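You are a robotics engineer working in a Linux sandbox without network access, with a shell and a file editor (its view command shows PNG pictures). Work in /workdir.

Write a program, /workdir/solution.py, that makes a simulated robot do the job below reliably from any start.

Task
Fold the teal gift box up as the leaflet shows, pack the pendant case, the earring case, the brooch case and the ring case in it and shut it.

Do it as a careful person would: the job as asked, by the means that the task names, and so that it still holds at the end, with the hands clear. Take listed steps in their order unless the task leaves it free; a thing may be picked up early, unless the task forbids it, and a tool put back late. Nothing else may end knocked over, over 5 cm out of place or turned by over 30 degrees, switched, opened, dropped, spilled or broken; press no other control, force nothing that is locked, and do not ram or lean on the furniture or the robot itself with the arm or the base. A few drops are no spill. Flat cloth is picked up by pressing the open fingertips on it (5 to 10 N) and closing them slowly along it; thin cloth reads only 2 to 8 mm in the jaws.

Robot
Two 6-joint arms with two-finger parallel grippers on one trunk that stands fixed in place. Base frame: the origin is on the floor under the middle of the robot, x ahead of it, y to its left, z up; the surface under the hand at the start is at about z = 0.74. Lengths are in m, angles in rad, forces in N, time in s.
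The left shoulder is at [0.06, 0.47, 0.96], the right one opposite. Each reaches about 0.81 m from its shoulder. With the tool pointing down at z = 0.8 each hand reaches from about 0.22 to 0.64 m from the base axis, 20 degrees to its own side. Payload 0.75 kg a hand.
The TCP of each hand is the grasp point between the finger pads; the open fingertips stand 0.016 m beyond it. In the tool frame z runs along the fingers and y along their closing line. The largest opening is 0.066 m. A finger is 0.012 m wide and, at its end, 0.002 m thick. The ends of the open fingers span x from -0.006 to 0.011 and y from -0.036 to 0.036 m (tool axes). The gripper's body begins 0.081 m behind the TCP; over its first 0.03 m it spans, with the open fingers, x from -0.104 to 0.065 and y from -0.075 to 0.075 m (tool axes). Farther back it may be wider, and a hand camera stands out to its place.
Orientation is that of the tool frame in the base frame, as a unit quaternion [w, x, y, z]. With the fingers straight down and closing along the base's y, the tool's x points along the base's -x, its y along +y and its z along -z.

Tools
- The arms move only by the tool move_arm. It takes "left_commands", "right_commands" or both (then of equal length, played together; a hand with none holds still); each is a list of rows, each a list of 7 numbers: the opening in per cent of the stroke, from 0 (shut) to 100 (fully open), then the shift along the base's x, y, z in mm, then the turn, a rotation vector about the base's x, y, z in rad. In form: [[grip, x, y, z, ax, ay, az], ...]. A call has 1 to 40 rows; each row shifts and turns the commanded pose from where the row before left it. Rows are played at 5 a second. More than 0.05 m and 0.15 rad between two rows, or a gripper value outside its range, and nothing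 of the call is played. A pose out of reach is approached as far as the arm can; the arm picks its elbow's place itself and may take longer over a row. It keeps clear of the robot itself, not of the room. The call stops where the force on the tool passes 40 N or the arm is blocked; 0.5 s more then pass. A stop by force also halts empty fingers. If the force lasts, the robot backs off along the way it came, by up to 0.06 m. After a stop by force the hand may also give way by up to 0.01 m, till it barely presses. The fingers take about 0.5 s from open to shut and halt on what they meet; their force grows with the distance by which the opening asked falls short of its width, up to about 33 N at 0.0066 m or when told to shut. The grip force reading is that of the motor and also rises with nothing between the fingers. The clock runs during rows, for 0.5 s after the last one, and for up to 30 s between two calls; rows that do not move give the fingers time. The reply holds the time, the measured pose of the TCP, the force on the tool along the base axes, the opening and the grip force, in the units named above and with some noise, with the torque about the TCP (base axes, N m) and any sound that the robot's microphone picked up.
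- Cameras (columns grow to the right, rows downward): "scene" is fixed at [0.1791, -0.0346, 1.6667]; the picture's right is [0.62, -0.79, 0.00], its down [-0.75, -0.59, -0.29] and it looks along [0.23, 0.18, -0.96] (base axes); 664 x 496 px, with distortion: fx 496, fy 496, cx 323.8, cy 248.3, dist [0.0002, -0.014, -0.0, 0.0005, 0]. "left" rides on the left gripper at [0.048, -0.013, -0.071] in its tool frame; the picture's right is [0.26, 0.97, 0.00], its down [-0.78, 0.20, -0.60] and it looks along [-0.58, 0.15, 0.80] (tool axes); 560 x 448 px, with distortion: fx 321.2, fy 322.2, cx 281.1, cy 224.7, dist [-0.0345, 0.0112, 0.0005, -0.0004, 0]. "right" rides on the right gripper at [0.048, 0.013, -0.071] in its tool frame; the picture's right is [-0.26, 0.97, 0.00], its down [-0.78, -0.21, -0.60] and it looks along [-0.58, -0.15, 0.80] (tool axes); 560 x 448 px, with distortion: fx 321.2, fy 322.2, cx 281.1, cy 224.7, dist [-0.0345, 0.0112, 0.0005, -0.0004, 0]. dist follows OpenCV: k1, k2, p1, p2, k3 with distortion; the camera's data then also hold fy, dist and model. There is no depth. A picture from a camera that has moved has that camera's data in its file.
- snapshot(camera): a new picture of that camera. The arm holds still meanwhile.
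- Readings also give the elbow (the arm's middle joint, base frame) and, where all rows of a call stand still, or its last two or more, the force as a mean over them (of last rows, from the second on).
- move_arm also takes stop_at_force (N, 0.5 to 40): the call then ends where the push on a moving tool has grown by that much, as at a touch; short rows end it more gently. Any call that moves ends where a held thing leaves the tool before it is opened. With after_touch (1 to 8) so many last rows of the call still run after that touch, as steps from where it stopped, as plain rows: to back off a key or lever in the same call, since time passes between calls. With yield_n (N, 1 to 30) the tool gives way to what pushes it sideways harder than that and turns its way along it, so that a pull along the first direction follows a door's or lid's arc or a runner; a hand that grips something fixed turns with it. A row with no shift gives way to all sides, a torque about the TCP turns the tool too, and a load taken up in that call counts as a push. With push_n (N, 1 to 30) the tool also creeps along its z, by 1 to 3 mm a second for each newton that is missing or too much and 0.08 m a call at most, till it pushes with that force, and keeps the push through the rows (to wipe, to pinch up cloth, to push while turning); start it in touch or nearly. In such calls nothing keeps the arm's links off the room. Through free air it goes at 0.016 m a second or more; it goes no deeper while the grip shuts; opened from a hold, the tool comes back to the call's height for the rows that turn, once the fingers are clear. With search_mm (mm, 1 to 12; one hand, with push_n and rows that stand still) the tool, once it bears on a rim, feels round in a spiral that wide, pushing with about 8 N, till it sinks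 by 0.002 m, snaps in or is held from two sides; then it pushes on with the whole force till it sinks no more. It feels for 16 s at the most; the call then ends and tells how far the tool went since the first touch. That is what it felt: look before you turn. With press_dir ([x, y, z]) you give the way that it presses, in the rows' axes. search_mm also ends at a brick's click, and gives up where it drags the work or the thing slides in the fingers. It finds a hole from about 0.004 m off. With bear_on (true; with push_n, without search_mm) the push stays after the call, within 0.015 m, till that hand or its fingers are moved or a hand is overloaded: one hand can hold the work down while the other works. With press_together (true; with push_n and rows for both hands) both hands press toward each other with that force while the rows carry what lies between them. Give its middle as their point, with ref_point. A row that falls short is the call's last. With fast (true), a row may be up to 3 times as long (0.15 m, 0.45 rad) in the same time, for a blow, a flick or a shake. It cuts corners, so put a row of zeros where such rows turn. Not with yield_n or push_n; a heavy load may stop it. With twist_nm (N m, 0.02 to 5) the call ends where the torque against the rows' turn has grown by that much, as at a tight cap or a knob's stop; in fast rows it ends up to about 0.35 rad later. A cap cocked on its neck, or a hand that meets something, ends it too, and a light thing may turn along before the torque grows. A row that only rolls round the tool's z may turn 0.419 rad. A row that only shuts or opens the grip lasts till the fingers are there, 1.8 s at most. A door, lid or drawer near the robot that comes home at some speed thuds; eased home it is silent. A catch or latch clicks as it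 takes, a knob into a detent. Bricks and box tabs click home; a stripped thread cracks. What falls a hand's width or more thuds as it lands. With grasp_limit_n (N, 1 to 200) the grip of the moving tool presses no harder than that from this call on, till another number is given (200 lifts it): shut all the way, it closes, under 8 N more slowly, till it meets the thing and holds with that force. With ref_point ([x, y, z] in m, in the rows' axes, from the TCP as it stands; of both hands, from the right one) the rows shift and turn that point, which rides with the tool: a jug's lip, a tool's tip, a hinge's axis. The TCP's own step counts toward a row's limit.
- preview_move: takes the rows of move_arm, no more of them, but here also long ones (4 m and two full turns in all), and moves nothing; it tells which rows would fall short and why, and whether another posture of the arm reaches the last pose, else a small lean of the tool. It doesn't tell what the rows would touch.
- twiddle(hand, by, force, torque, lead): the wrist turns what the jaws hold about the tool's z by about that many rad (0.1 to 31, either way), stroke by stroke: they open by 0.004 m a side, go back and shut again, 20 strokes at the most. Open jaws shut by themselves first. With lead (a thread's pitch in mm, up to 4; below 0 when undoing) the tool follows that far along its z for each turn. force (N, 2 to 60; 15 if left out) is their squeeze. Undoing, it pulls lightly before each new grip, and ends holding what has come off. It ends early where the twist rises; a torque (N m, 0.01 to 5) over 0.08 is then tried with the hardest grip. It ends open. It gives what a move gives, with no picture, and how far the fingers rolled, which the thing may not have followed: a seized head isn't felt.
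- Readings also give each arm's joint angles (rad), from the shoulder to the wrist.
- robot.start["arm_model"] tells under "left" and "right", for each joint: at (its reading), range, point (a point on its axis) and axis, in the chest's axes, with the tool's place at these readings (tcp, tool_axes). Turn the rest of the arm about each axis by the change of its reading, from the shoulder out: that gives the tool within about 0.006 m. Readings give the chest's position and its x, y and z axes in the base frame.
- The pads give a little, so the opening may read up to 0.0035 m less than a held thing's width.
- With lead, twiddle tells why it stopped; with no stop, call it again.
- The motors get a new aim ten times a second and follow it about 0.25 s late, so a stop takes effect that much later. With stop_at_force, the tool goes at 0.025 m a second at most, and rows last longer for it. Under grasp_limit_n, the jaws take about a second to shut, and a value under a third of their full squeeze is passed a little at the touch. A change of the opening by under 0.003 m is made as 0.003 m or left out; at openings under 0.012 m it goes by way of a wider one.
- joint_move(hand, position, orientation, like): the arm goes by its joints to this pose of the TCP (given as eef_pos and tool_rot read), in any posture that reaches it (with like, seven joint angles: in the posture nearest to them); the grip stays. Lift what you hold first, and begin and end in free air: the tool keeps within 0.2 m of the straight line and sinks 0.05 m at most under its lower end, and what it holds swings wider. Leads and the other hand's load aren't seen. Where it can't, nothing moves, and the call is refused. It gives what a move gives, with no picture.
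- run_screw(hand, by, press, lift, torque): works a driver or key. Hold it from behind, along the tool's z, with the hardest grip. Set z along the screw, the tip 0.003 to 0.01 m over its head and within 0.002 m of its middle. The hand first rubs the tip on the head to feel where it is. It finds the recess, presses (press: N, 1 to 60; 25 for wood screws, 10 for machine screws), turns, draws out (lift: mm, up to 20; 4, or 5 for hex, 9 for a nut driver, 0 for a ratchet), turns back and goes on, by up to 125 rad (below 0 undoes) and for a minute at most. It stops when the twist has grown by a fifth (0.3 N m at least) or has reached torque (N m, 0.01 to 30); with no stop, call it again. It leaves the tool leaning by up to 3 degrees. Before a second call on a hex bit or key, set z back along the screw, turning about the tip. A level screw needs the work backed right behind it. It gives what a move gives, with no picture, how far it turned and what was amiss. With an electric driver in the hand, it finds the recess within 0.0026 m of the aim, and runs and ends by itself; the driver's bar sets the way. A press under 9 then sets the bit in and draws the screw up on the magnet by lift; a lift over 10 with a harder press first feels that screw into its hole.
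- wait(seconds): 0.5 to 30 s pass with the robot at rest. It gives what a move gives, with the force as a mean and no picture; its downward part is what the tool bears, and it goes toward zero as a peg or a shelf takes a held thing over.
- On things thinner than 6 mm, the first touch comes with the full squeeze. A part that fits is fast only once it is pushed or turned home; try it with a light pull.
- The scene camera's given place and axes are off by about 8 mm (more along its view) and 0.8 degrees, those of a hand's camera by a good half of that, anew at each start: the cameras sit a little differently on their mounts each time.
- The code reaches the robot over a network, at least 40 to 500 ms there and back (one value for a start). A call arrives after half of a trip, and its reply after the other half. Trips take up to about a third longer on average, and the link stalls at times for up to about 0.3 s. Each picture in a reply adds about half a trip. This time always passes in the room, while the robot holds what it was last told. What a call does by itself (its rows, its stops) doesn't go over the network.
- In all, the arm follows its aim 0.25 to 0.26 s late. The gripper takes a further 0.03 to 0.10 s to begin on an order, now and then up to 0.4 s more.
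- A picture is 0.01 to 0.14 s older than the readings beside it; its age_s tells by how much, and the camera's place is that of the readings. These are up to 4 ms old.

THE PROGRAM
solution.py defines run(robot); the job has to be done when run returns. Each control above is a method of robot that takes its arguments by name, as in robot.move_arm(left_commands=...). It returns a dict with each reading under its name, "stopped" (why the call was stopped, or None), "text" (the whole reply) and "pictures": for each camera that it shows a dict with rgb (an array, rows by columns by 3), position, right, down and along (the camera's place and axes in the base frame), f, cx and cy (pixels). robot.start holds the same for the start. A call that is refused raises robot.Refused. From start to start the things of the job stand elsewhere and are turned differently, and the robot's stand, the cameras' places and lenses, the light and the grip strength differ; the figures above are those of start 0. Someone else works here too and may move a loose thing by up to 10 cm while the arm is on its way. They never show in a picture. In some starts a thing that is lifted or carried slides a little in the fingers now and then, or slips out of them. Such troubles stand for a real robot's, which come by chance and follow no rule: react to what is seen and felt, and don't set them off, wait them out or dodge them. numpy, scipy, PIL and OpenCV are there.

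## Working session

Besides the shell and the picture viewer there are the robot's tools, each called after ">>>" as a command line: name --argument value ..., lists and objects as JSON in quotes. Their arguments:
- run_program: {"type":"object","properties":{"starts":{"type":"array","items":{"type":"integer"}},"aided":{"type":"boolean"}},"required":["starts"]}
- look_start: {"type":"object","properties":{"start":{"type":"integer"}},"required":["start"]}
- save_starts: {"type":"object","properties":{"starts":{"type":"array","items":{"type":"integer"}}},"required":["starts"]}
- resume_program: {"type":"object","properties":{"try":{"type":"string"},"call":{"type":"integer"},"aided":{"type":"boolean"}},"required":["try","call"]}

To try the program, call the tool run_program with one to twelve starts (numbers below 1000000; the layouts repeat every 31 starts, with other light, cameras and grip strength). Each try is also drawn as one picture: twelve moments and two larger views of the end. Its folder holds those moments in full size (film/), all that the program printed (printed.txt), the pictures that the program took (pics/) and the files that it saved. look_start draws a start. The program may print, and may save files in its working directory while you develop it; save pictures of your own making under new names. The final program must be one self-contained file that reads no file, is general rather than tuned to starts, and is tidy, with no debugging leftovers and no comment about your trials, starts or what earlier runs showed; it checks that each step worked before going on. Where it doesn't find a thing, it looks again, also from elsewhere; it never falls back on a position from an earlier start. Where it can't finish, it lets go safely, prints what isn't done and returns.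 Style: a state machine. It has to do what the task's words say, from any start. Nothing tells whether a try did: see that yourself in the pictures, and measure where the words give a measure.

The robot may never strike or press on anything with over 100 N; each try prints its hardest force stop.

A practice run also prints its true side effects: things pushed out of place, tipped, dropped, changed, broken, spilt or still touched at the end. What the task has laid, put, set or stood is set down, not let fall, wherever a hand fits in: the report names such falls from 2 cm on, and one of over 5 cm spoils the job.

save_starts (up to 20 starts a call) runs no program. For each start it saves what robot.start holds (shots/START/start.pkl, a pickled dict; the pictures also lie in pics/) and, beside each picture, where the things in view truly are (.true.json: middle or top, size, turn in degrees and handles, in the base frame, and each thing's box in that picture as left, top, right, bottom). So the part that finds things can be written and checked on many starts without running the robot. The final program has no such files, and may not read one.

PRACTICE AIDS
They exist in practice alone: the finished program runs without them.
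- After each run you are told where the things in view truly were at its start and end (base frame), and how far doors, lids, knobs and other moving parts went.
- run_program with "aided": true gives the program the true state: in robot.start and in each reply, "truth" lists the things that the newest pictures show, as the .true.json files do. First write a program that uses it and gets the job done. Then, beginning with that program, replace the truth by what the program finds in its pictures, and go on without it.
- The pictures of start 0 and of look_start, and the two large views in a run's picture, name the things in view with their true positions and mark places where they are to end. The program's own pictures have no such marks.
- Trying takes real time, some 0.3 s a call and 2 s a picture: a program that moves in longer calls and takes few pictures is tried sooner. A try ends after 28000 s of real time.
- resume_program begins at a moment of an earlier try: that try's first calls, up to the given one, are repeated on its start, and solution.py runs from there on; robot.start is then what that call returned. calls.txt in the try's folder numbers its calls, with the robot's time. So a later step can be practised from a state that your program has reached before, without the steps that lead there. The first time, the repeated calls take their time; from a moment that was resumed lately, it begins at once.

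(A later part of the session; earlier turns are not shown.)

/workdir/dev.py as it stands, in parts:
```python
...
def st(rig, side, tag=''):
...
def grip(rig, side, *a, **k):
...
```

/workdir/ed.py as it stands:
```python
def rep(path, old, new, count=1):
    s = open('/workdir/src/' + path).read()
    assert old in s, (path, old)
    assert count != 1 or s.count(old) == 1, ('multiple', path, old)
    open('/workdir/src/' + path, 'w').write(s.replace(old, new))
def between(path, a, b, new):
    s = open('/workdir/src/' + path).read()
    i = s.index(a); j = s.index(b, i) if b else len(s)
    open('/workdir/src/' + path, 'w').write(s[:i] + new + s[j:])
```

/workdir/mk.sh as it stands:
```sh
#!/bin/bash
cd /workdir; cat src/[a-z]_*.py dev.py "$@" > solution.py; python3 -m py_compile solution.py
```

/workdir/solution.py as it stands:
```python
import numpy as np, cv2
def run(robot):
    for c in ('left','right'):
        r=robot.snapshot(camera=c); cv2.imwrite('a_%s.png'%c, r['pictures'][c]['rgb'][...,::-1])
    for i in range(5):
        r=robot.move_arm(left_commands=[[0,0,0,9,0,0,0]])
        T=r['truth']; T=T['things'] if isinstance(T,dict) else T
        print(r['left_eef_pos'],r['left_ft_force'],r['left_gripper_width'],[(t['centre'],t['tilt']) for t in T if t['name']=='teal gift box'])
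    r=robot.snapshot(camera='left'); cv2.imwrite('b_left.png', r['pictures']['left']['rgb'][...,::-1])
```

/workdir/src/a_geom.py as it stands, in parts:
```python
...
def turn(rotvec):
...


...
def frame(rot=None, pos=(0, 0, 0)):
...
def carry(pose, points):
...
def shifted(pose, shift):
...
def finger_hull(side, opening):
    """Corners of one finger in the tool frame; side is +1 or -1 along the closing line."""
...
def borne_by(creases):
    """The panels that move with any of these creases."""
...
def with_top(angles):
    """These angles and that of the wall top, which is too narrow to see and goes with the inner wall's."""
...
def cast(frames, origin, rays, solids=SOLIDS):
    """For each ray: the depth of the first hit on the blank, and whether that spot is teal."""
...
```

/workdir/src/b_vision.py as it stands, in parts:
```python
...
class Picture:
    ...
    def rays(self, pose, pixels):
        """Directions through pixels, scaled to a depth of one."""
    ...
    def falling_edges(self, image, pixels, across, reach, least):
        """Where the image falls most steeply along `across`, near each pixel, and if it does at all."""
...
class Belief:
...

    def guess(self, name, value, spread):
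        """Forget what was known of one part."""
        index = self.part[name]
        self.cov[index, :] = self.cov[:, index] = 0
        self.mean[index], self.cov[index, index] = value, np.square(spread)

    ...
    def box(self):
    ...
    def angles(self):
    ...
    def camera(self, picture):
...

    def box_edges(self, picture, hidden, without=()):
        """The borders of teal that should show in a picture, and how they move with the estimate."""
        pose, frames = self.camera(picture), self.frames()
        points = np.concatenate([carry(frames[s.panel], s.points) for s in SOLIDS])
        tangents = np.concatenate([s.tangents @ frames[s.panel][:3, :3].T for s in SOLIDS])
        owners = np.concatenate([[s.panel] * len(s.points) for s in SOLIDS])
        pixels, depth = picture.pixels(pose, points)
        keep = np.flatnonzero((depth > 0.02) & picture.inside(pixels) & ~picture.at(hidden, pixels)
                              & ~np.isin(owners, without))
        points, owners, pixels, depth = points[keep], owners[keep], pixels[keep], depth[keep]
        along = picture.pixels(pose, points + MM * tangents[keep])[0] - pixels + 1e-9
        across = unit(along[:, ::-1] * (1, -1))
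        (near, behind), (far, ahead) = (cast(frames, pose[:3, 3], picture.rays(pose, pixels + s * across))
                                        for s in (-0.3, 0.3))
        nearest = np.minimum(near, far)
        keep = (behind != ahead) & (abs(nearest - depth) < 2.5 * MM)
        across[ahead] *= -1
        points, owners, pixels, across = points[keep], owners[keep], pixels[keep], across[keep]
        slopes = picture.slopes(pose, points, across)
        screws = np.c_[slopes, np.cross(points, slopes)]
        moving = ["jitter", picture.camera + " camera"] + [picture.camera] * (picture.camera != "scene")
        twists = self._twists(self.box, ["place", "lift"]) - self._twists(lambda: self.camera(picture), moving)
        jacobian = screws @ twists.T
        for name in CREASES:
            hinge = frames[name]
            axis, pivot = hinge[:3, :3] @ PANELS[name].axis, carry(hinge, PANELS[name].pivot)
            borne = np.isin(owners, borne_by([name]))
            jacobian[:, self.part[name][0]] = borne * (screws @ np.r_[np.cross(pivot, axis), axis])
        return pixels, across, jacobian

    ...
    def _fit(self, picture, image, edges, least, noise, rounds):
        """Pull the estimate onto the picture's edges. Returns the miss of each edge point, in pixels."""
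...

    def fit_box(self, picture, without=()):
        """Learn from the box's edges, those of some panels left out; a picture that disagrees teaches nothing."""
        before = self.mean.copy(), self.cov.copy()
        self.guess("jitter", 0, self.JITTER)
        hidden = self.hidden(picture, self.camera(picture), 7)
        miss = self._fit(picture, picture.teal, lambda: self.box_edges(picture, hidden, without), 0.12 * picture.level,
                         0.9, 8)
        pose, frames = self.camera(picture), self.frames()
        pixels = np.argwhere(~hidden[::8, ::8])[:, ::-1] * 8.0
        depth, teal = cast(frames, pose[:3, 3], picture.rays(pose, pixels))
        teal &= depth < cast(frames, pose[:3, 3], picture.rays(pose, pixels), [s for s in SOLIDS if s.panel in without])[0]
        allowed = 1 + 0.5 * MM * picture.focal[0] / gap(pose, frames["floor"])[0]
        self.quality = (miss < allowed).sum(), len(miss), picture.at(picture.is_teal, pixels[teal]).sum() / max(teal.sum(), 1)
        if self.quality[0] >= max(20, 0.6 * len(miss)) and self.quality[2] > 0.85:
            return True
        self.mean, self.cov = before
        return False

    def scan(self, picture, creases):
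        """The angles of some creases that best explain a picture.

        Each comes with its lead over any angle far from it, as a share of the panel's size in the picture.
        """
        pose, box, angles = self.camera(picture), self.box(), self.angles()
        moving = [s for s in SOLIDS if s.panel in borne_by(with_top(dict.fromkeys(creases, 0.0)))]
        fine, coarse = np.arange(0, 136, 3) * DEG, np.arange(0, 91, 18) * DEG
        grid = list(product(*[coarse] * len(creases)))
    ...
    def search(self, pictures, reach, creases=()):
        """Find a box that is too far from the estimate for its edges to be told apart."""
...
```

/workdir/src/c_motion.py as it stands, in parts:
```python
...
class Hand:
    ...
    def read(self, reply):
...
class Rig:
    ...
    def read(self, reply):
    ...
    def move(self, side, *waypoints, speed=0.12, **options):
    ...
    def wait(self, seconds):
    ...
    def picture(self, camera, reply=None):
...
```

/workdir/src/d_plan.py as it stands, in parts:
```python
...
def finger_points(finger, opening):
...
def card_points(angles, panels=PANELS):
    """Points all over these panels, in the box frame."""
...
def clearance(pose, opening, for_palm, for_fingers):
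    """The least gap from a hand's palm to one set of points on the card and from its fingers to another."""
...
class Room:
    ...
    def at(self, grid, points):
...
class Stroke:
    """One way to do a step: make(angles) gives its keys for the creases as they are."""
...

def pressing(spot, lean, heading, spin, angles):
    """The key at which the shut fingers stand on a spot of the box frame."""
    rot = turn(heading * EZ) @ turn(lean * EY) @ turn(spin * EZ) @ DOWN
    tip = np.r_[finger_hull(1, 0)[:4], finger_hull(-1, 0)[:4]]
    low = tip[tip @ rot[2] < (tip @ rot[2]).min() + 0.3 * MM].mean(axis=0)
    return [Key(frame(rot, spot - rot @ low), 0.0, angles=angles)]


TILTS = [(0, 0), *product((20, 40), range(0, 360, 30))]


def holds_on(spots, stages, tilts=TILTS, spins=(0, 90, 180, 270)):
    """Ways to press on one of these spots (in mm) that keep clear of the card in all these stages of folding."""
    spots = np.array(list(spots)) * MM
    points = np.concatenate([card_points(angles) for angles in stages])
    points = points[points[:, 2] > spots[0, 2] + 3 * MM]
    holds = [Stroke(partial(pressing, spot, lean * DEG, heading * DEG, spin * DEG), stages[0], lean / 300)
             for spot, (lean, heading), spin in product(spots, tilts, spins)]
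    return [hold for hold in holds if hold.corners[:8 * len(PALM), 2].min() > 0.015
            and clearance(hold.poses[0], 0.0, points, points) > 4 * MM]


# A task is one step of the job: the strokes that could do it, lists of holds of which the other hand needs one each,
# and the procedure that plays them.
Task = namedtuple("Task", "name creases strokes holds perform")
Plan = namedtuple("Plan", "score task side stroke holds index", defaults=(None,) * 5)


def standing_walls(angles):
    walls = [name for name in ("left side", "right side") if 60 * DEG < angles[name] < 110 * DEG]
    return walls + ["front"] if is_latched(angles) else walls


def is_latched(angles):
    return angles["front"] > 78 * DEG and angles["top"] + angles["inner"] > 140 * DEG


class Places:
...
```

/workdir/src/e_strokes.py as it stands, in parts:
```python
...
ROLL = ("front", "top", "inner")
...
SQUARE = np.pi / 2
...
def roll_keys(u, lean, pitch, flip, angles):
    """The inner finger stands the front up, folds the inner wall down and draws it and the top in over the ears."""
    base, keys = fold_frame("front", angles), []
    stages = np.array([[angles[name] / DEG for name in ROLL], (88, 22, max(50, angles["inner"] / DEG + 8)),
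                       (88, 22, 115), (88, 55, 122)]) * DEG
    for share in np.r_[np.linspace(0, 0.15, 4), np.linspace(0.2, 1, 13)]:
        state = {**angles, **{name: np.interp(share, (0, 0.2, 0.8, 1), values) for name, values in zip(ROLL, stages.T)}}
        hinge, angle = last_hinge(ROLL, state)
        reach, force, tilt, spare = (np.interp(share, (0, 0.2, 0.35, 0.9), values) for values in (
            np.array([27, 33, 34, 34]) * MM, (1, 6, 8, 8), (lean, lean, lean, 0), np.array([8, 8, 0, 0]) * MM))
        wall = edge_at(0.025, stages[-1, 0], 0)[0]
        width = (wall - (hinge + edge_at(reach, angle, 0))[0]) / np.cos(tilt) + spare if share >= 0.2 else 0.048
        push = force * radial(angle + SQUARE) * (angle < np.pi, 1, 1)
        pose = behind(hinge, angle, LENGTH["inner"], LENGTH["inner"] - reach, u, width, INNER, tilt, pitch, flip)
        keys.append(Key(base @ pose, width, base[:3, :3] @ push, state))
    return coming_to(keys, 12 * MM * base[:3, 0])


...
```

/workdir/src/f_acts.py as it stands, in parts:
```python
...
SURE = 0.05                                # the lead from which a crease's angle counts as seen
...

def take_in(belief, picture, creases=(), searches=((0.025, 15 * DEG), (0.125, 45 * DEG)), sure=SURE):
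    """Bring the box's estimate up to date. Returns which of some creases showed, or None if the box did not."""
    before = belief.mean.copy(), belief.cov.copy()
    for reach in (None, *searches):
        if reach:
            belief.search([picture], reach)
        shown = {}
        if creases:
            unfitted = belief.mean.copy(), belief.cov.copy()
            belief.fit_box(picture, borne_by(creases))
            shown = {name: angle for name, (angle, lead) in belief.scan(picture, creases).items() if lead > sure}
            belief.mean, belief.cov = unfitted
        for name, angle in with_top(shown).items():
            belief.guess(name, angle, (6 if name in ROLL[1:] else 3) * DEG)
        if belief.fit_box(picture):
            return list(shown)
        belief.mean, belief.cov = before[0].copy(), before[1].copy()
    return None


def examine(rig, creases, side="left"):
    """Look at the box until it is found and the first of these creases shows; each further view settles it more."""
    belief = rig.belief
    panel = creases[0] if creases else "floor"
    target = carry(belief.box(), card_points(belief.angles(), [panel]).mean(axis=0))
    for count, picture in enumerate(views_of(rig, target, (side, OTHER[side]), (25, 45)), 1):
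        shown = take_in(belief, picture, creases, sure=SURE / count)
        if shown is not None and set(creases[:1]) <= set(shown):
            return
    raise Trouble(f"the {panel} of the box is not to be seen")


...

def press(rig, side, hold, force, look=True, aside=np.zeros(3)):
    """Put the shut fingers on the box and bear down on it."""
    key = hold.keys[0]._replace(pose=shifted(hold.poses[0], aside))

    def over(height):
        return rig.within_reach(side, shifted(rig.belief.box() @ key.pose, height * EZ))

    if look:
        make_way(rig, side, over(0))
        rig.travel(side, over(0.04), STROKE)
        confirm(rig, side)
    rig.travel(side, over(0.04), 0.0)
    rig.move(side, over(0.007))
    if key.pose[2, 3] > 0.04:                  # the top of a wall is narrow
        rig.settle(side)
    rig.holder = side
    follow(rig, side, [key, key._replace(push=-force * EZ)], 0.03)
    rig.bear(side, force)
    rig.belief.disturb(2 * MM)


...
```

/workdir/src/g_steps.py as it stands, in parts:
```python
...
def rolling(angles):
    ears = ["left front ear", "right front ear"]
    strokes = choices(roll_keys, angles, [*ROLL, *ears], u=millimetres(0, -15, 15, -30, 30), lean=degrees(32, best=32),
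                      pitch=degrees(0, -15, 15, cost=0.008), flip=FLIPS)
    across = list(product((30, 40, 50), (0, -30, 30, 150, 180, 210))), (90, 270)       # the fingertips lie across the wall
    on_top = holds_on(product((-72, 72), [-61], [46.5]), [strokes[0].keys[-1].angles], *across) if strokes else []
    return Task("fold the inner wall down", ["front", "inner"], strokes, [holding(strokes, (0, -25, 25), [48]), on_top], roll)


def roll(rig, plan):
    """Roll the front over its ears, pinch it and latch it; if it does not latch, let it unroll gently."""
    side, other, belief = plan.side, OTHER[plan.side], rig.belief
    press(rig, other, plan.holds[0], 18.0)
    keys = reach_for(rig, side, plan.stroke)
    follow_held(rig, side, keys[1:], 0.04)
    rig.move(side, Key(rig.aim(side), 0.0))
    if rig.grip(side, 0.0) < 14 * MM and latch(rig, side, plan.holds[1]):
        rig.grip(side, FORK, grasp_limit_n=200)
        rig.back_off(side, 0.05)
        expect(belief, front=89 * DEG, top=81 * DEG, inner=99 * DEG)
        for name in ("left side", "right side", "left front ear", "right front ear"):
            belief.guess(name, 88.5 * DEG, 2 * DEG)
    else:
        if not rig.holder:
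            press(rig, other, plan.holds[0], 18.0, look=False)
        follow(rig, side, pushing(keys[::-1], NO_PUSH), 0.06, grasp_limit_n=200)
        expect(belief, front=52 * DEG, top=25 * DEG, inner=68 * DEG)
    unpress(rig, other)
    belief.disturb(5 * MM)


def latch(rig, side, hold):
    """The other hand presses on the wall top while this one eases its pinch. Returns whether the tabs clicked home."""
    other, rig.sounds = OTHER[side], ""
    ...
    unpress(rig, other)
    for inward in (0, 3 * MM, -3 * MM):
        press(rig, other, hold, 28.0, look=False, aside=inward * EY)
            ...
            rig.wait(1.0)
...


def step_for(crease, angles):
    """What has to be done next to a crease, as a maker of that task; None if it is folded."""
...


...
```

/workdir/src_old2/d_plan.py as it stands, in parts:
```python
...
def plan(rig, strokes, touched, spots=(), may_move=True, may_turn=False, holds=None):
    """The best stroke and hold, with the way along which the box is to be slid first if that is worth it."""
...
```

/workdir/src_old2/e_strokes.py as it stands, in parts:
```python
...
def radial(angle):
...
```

```bash
cd /workdir && cat > e1.py <<'EOF'
from ed import *
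# ---- vision
rep('b_vision.py', '''    def guess(self, name, value, spread):''', '''    def state(self):
        return self.mean.copy(), self.cov.copy()

    def restore(self, state):
        self.mean, self.cov = state[0].copy(), state[1].copy()

    def guess(self, name, value, spread):''')
between('b_vision.py', '    def fit_box(self, picture, without=()):', '    def scan(self, picture, creases):', '''    def agreement(self, picture, panels):
        """How many edge points of these panels show in a picture where they are expected, and of how many."""
        pose = self.camera(picture)
        pixels, across, _ = self.box_edges(picture, self.hidden(picture, pose, 7), panels)
        if not len(pixels):
            return 0, 0
        allowed = 1 + 0.5 * MM * picture.focal[0] / gap(pose, self.box())[0]
        offset, found = picture.falling_edges(picture.teal, pixels, across, np.full(len(pixels), allowed + 1),
                                              0.12 * picture.level)
        return (found & (abs(offset) < allowed)).sum(), len(pixels)

    def fit_box(self, picture, without=()):
        """Learn from the box's edges, those of some panels left out; a picture that disagrees teaches nothing."""
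        before, panels = self.state(), [name for name in PANELS if name not in without]
        self.guess("jitter", 0, self.JITTER)
        hidden = self.hidden(picture, self.camera(picture), 7)
        self._fit(picture, picture.teal, lambda: self.box_edges(picture, hidden, panels), 0.12 * picture.level, 0.9, 8)
        pose, frames = self.camera(picture), self.frames()
        pixels = np.argwhere(~hidden[::8, ::8])[:, ::-1] * 8.0
        depth, teal = cast(frames, pose[:3, 3], picture.rays(pose, pixels))
        teal &= depth < cast(frames, pose[:3, 3], picture.rays(pose, pixels), [s for s in SOLIDS if s.panel in without])[0]
        good, count = self.agreement(picture, panels)
        covered = picture.at(picture.is_teal, pixels[teal]).sum() / max(teal.sum(), 1)
        self.quality = good, count, covered
        if good >= max(20, 0.6 * count) and covered > 0.85:
            return True
        self.restore(before)
        return False

''')
rep('b_vision.py', '''    def box_edges(self, picture, hidden, without=()):
        """The borders of teal that should show in a picture, and how they move with the estimate."""''', '''    def box_edges(self, picture, hidden, panels=PANELS):
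        """These panels' borders of teal that should show in a picture, and how they move with the estimate."""''')
rep('b_vision.py', '& ~np.isin(owners, without))', '& np.isin(owners, list(panels)))')
between('f_acts.py', 'def take_in(', 'def examine(', '''def fit_creases(belief, picture, creases, sure):
    """Fit the box with some creases read afresh. Returns which of them showed, or None if the picture disagrees."""
    for _ in range(2):
        start, shown = belief.state(), {}
        if creases:
            belief.fit_box(picture, borne_by(creases))
            shown = {name: angle for name, (angle, lead) in belief.scan(picture, creases).items() if lead > sure}
        scanned = belief.box()
        belief.restore(start)
        for name, angle in with_top(shown).items():
            belief.guess(name, angle, (6 if name in ROLL[1:] else 3) * DEG)
        if not belief.fit_box(picture):
            break
        if not shown or gap(scanned, belief.box())[0] < 3 * MM:
            counts = [belief.agreement(picture, borne_by([name])) for name in shown]
            return list(shown) if all(good >= 0.45 * count for good, count in counts) else None
        place = belief["place"]
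        belief.restore(start)
        belief.guess("place", place, [3 * MM, 3 * MM, 0.02])
    return None


def take_in(belief, picture, creases=(), searches=((0.025, 15 * DEG), (0.125, 45 * DEG)), sure=SURE):
    """Bring the box's estimate up to date. Returns which of some creases showed, or None if the box did not."""
    before = belief.state()
    for reach in (None, *searches):
        if reach:
            belief.search([picture], reach)
        shown = fit_creases(belief, picture, creases, sure)
        if shown is not None:
            return shown
        belief.restore(before)
    return None


''')
# ---- roll
rep('e_strokes.py', '''        reach, force, tilt, spare = (np.interp(share, (0, 0.2, 0.35, 0.9), values) for values in (
            np.array([27, 33, 34, 34]) * MM, (1, 6, 8, 8), (lean, lean, lean, 0), np.array([8, 8, 0, 0]) * MM))''',
'''        reach, force, tilt, spare = (np.interp(share, (0, 0.2, 0.35, 0.8, 1), values) for values in (
            np.array([27, 33, 34, 34, 34]) * MM, (1, 6, 8, 8, 8), lean * np.array([1, 1, 1, 0.75, 0]),
            np.array([8, 8, 0, 0, 0]) * MM))''')
rep('e_strokes.py', "push = force * radial(angle + SQUARE) * (angle < np.pi, 1, 1)", "push = force * radial(min(angle, np.pi) + SQUARE)")
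# ---- holds across the rim
between('d_plan.py', 'def pressing(', '# A task is one step', '''def pressing(spot, lean, heading, spin, angles):
    """The key at which the shut fingers stand on a spot of the box frame."""
    rot = turn(heading * EZ) @ turn(lean * EY) @ turn(spin * EZ) @ DOWN
    tip = np.r_[finger_hull(1, 0)[:4], finger_hull(-1, 0)[:4]]
    low = tip[tip @ rot[2] < (tip @ rot[2]).min() + 0.3 * MM].mean(axis=0)
    return [Key(frame(rot, spot - rot @ low), 0.0, angles=angles)]


def laid_over(pose, edge):
    """The pose, shifted so that the shut fingers lie across an edge along x, their tips reaching beyond it."""
    pose = shifted(pose, (edge[1] + 6 * MM - carry(pose, finger_hull(1, 0)[:4] * (1, 0, 1))[:, 1].min()) * EY)
    points = carry(pose, np.r_[finger_points(1, 0), finger_points(-1, 0)])
    over = points[abs(points[:, 1] - edge[1]) < MM]
    return shifted(pose, (edge - over[over[:, 2].argmin()]) * (1, 0, 1))


def leaning(spot, lean, heading, spin, angles):
    """The key at which the shut fingers lie across the inner edge of the front wall's top."""
    return [key._replace(pose=laid_over(key.pose, spot)) for key in pressing(spot, lean, heading, spin, angles)]


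TILTS = [(0, 0), *product((20, 40), range(0, 360, 30))]
RIM_TILTS = list(product((42, 52), range(-150, -29, 15)))


def holds_on(spots, stages, make=pressing, tilts=TILTS):
    """Ways to press on one of these spots (in mm) that keep clear of the card in all these stages of folding."""
    spots = np.array(list(spots)) * MM
    points = np.concatenate([card_points(angles) for angles in stages])
    points = points[points[:, 2] > spots[0, 2] + 3 * MM]
    holds = [Stroke(partial(make, spot, lean * DEG, heading * DEG, spin * DEG), stages[0], lean / 300)
             for spot, (lean, heading), spin in product(spots, tilts, (0, 90, 180, 270))]
    return [hold for hold in holds if hold.corners[:8 * len(PALM), 2].min() > 0.015
            and clearance(hold.poses[0], 0.0, points, points) > 4 * MM]


''')
rep('g_steps.py', '''    across = list(product((30, 40, 50), (0, -30, 30, 150, 180, 210))), (90, 270)       # the fingertips lie across the wall
    on_top = holds_on(product((-72, 72), [-61], [46.5]), [strokes[0].keys[-1].angles], *across) if strokes else []
''', '''    on_top = holds_on(product((-68, 68), [-60], [46.5]), [strokes[0].keys[-1].angles], leaning, RIM_TILTS) if strokes else []
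''')
rep('g_steps.py', "    rig.move(side, Key(rig.aim(side), 0.0))\n    if rig.grip(side, 0.0) < 14 * MM", "    rig.move(side, Key(rig.aim(side), 0.0, rig.hands[side].push))\n    if rig.grip(side, 0.0) < 14 * MM")
between('g_steps.py', '    for inward in (0, 3 * MM, -3 * MM):', 'def step_for', '''    press(rig, other, hold, 24.0, look=False)
    for squeeze, force in ((8, 24), (4, 27), (1, 30), (1, 33)):
        rig.bear(other, force)
        rig.grip(side, 0.0, grasp_limit_n=squeeze)
        rig.wait(2.0)
        if rig.sounds.count("click") >= 2:
            return True
    rig.grip(side, 0.0, grasp_limit_n=200)
    unpress(rig, other)
    return False


''')
rep('f_acts.py', '''def press(rig, side, hold, force, look=True, aside=np.zeros(3)):
    """Put the shut fingers on the box and bear down on it."""
    key = hold.keys[0]._replace(pose=shifted(hold.poses[0], aside))
''', '''def press(rig, side, hold, force, look=True):
    """Put the shut fingers on the box and bear down on it."""
    key = hold.keys[0]
''')
EOF
python3 e1.py && cat > x0.py <<'EOF'
SPLIT=('shut','inner wall down')
RESUME='/workdir/runs/062_start14/ck_262.pkl'
Job.SETBACKS=2; Job.TRIES=2
_bear = Rig.bear
def bear(rig, side, f):
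    _bear(rig, side, f); st(rig, side, 'bear %s' % f)
Rig.bear = bear
_unp = unpress
def unpress(rig, side):
    _unp(rig, side); st(rig, side, 'unpressed')
STOP = lambda job: 'inner' not in job.plan.task.name
EOF
./mk.sh x0.py && cat dry.py | head -60; ./LG '062*' 251 280
```

```text
# dry run of solution.py: the arms follow perfectly, pictures teach nothing after the first
import sys, os, lib, numpy as np, pickle
def dry(i):
    S = lib.start(i); TR = lib.truth(i)
    G = {}; exec(compile(open('/workdir/solution.py').read(), 'solution.py', 'exec'), G)
    os.makedirs('/tmp/dry/%d' % i, exist_ok=True); os.chdir('/tmp/dry/%d' % i); open('log.txt', 'w')
    class Robot:
        Refused = RuntimeError; start = S; rows = 0
        def reply(s, **k):
            r = dict(S); r.update(stopped=None, text='clock', clock=s.rows / 5, heard='click click')
            for side, h in G['JOB'][0].rig.hands.items():
                q = h.goal if h.goal is not None else h.q; P = h.chain.pose(q); x, y, z, w = G['Rotation'].from_matrix(P[:3, :3]).as_quat()
                job = G['JOB'][0]; least = 0.003
                if job.plan and 'pack' in job.plan.task.name and job.hauls == 0 and side == job.plan.side: least = job.plan.stroke.make.args[1].opening - 0.007
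                r[side + '_eef_pos'] = P[:3, 3]; r[side + '_tool_rot'] = [w, x, y, z]; r[side + '_joint angles'] = np.insert(q, 2, 0); r[side + '_gripper_width'] = h.opening or least
            return r
        def move_arm(s, **k):
            for c in ('left_commands', 'right_commands'):
                for row in k.get(c, []):
                    if np.linalg.norm(row[1:4]) > 50 or np.linalg.norm(row[4:]) > 0.15 or not np.isfinite(row).all(): raise RuntimeError('row too long %s' % row)
            s.rows += max(len(k.get(c, [])) for c in ('left_commands', 'right_commands')); return s.reply()
        def __getattr__(s, n): return lambda **k: s.reply()
    def take_in(B, p, creases=(), **k):
        if 'side' in ''.join(creases) and B.angle(creases[0]) > 1: B.guess(creases[0], 1.38, 0.02)
        return list(creases)
    def find_case(B, p, name, near, reach):
        if name in B.packed: return G['place_of'](B.box() @ B.packed[name]), 1.0
        t = TR.get(name)
        if t is None: return G['_find_case'](B, p, name, near, reach)
        return np.r_[t['centre'][:2], t['yaw'] * np.pi / 180], 1.0
    see = G['Room'].see; seen = []
    def see2(room, B, p):
        if not seen:
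            rig = G['JOB'][0].rig
            for c in ('left', 'right', 'scene'): see(room, B, rig.picture(c, S))
            room.bare |= (room.cells[:, 0] < 0.36) & (room.cells[:, 1] > 0.1) & (room.cells[:, 1] < 0.4)
            room.measure(); seen.append(1)
    G['Room'].see = see2; G['take_in'] = take_in; G['find_case'] = find_case; G['RESUME'] = None; G['STOP'] = None
    r = Robot(); G['run'](r); return open('log.txt').read()
if __name__ == '__main__':
    for i in sys.argv[1:]:
        print(dry(int(i)))
251 PLAN 3s fold the inner wall down right -0.07 [-0.015, 0.559, 0.0, -1.0] [([-1, 58, 17], [0.698, 2.094, 4.712]), ([-80, -52, 58], [0.873, 2.618, 4.712])] 13 [395.7  78.8 -47.1]
253 PLAN 3s fold the inner wall down right -0.07 [-0.015, 0.559, 0.0, -1.0] [([-1, 58, 17], [0.698, 2.094, 4.712]), ([-80, -52, 58], [0.873, 2.618, 4.712])] 13 [395.6  78.7 -47.1]
262 PLAN 1s fold the inner wall down right 0.17 [-0.015, 0.559, 0.0, -1.0] [([-1, 58, 17], [0.698, 2.094, 4.712]), ([-80, -52, 58], [0.873, 2.618, 4.712])]  
270  look r FAIL 54/91 0.95 B 397 80 y-47.6   | T 399 83 741 y-48 t0 fr 34 top 13 in 37 Ls 83 Rs 80 LF 86? RF 84 
278  look r ok 317/329 0.95 B 397 82 y-47.9 fr 39 in 43 ['fr 42(25) in 36(13)'] | T 399 83 741 y-48 t0 fr 39 top 10? in 49 Ls 83 Rs 81 LF 86 RF 84 OFF [('in', 43, '49')]
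278 PLAN 1s fold the inner wall down right 0.17 [-0.015, 0.559, 0.0, -1.0] [([-1, 58, 17], [0.698, 2.094, 4.712]), ([-80, -52, 58], [0.873, 2.618, 4.712])]  
END 360 {'fold the inner wall down': 3} ['it did not work to fold the inner wall down'] Ls 89 Rs 88? LF 90? RF 90? LB 86 RB 83? fr 89? top 80? in 98? bk 0 lid -0 Lw 0 Rw 0? flap 0
```

```bash
cd /workdir && sed -i 's/product((42, 52), range(-150, -29, 15))/product((45, 55), range(-150, -29, 15))/' src/d_plan.py && ./mk.sh x0.py && cat > t30.py <<'EOF'
G={}; exec(open('/workdir/solution.py').read(), G); globals().update(G)
import time
ang={k:0.0 for k in CREASES}
for k in ('left side','right side','left front ear','right front ear','left back ear','right back ear'): ang[k]=84*DEG
ang.update(front=38*DEG, top=14*DEG, inner=38*DEG)
t=time.time(); T=rolling(ang); print(time.time()-t, len(T.strokes), [len(h) for h in T.holds])
for h in T.holds[1][:56:3]:
    print(np.round(carry(h.poses[0],TIP)*1000,1), [round(float(a)/DEG) for a in h.make.args[1:]], 'palm z', round(h.corners[:32,2].min()*1000))
for k in T.strokes[0].make(ang):
    print([round(k.angles[c]/DEG) for c in ROLL], np.round([carry(k.pose,TIP+s*k.opening/2*EY)[1:]*1000 for s in (1,-1)]).tolist(), round(k.opening*1000), k.push.round(1))
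EOF
python3 t30.py
```

```text
0.5128369331359863 30 [87, 126]
[-62.5 -52.2  47.8] [45, -150, 0] palm z 38
[-63.9 -49.7  44.9] [45, -150, 270] palm z 55
[-64.6 -51.5  47.4] [45, -135, 180] palm z 59
[-70.9 -51.5  45.7] [45, -120, 90] palm z 56
[-69.7 -50.6  47.8] [45, -105, 0] palm z 38
[-72.3 -52.7  46.4] [45, -105, 270] palm z 56
[-64.2 -50.5  47.4] [45, -90, 180] palm z 59
[-63.7 -52.7  46.4] [45, -75, 90] palm z 56
[-68.8 -50.9  47.8] [45, -60, 0] palm z 38
[-65.1 -51.5  45.7] [45, -60, 270] palm z 56
[-71.4 -51.5  47.4] [45, -45, 180] palm z 59
[-72.1 -49.7  44.9] [45, -30, 90] palm z 55
[-65.8 -49.7  46.9] [55, -150, 90] palm z 36
[-68.3 -50.5  46.9] [55, -135, 90] palm z 36
[-70.8 -51.5  46.9] [55, -120, 90] palm z 36
[-73.1 -52.7  46.9] [55, -105, 90] palm z 36
[-75.1 -54.   46.9] [55, -90, 90] palm z 36
[-63.7 -52.7  46.8] [55, -75, 90] palm z 36
[-66.  -51.5  46.8] [55, -60, 90] palm z 36
[38, 14, 38] [[-172.0, 54.0], [-131.0, 80.0]] 48 [0. 0. 0.]
[38, 14, 38] [[-158.0, 33.0], [-118.0, 59.0]] 48 [0. 0. 0.]
[38, 14, 38] [[-146.0, 33.0], [-106.0, 59.0]] 48 [0. 1. 0.]
[50, 16, 41] [[-130.0, 41.0], [-89.0, 67.0]] 48 [ 0.   2.1 -0.7]
[63, 18, 44] [[-111.0, 44.0], [-71.0, 70.0]] 48 [ 0.   2.9 -2. ]
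[76, 20, 47] [[-93.0, 42.0], [-52.0, 68.0]] 48 [ 0.   2.9 -3.8]
[88, 22, 50] [[-76.0, 35.0], [-35.0, 61.0]] 48 [ 0.   2.1 -5.6]
[88, 22, 57] [[-73.0, 32.0], [-33.0, 57.0]] 46 [ 0.   1.5 -6.7]
[88, 22, 64] [[-70.0, 29.0], [-32.0, 53.0]] 44 [ 0.   0.8 -7.7]
[88, 22, 72] [[-69.0, 26.0], [-32.0, 48.0]] 44 [ 0.  0. -8.]
[88, 22, 79] [[-69.0, 23.0], [-32.0, 44.0]] 43 [ 0.  0. -8.]
[88, 22, 86] [[-69.0, 20.0], [-33.0, 40.0]] 41 [ 0.  0. -8.]
[88, 22, 93] [[-69.0, 18.0], [-34.0, 36.0]] 40 [ 0.  0. -8.]
[88, 22, 101] [[-69.0, 15.0], [-36.0, 32.0]] 37 [ 0.  0. -8.]
[88, 22, 108] [[-69.0, 14.0], [-38.0, 28.0]] 34 [ 0.  0. -8.]
[88, 22, 115] [[-69.0, 12.0], [-41.0, 25.0]] 31 [ 0.  0. -8.]
[88, 33, 117] [[-69.0, 12.0], [-45.0, 19.0]] 25 [ 0.  0. -8.]
[88, 44, 120] [[-69.0, 12.0], [-51.0, 15.0]] 18 [ 0.  0. -8.]
[88, 55, 122] [[-69.0, 12.0], [-58.0, 12.0]] 11 [ 0.  0. -8.]
```

>>> resume_program --try "062_start14" --call 262 --aided true

```text
start 14: the program ran to its end; ended at 858 s after 111 calls; force stops 0; side effects: none; picture: runs/064_start14/film.png
truly, at the start (base frame, m): teal gift box middle [0.374, 0.113, 0.741], turned -55.0 degrees; pendant case middle [0.412, -0.235, 0.752], turned 6.0 degrees; teal gift box inside top [0.376, 0.114, 0.743], turned -55.0 degrees; earring case middle [0.494, -0.232, 0.752], turned -4.0 degrees; brooch case middle [0.409, -0.155, 0.752], turned -1.0 degrees; ring case middle [0.491, -0.152, 0.752], turned 10.0 degrees; order tray middle [0.451, -0.193, 0.744], turned 2.0 degrees; polishing cloth middle [0.458, -0.447, 0.756], its own corners [[0.374, -0.413, 0.741], [0.354, -0.495, 0.742], [0.524, -0.445, 0.741], [0.495, -0.322, 0.741]], 32% lying open; teal gift box front wall middle [0.303, 0.063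, 0.741], turned to -0.0 degrees (shut 90.0, open 0.0); teal gift box wall top middle [0.284, 0.05, 0.741], turned to -0.0 degrees (shut 90.0, open 0.0); teal gift box inner wall middle [0.265, 0.037, 0.741], turned to 0.0 degrees (shut 90.0, open 0.0); teal gift box left front ear middle [0.241, 0.15, 0.741], turned to -0.0 degrees (shut 90.0, open 0.0); teal gift box left side middle [0.313, 0.2, 0.741], turned to 0.0 degrees (shut 90.0, open 0.0); teal gift box right front ear middle [0.363, -0.025, 0.741], turned to -0.0 degrees (shut 90.0, open 0.0); teal gift box right side middle [0.435, 0.026, 0.741], turned to 0.0 degrees (shut 90.0, open 0.0); teal gift box back wall middle [0.445, 0.163, 0.741], turned to -0.0 degrees (shut 90.0, open 0.0)
truly, at the end (base frame, m): teal gift box middle [0.398, 0.051, 0.741], turned -18.0 degrees; pendant case middle [0.412, -0.235, 0.752], turned 6.0 degrees; teal gift box inside top [0.399, 0.053, 0.743], turned -18.0 degrees; earring case middle [0.494, -0.232, 0.752], turned -4.0 degrees; brooch case middle [0.409, -0.155, 0.752], turned -1.0 degrees; ring case middle [0.491, -0.152, 0.752], turned 10.0 degrees; polishing cloth middle [0.458, -0.447, 0.756], its own corners [[0.374, -0.413, 0.741], [0.354, -0.495, 0.742], [0.524, -0.445, 0.741], [0.495, -0.322, 0.741]], 32% lying open; folded work t-shirt middle [0.422, 0.541, 0.769], turned -89.0 degrees; folded work t-shirt middle [0.428, 0.533, 0.749], turned -91.0 degrees; teal gift box left lid wing middle [0.357, 0.243, 0.742], turned to 0.1 degrees (shut 90.0, open 0.0); teal gift box lid flap middle [0.472, 0.285, 0.742], turned to 0.0 degrees (shut 90.0, open 0.0); teal gift box lid middle [0.449, 0.212, 0.742], turned to -0.2 degrees (shut 90.0, open 0.0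); order tray middle [0.451, -0.193, 0.744], turned 2.0 degrees; teal gift box left back ear middle [0.355, 0.133, 0.764], turned to 86.4 degrees (shut 90.0, open 0.0); teal gift box back wall middle [0.424, 0.134, 0.742], turned to 0.2 degrees (shut 90.0, open 0.0); teal gift box right lid wing middle [0.542, 0.185, 0.742], turned to 0.2 degrees (shut 90.0, open 0.0)
truly, parts that move: teal gift box front wall turns from 90 (shut) to 0 (open) degrees: -0 at the start, -0 to 91.8 on the way, 40.9 at the end; teal gift box wall top turns from 90 (shut) to 0 (open) degrees: -0 at the start, -0 to 73.6 on the way, 14.2 at the end; teal gift box inner wall turns from 90 (shut) to 0 (open) degrees: 0 at the start, 0 to 123.4 on the way, 55.9 at the end; teal gift box left front ear turns from 90 (shut) to 0 (open) degrees: -0 at the start, -0 to 101.9 on the way, 86.3 at the end; teal gift box left side turns from 90 (shut) to 0 (open) degrees: 0 at the start, 0 to 91 on the way, 83 at the end; teal gift box right front ear turns from 90 (shut) to 0 (open) degrees: -0 at the start, -0 to 119.3 on the way, 83.7 at the end; teal gift box right side turns from 90 (shut) to 0 (open) degrees: 0 at the start, 0 to 92.5 on the way, 80.9 at the end; teal gift box back wall turns from 90 (shut) to 0 (open) degrees: -0 at the start, -0.2 to 0.5 on the way, 0.2 at the end
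Not done: folding the box, packing the pendant case, packing the earring case, packing the brooch case, packing the ring case, shutting the lid (it did not work to fold the inner wall down).
```

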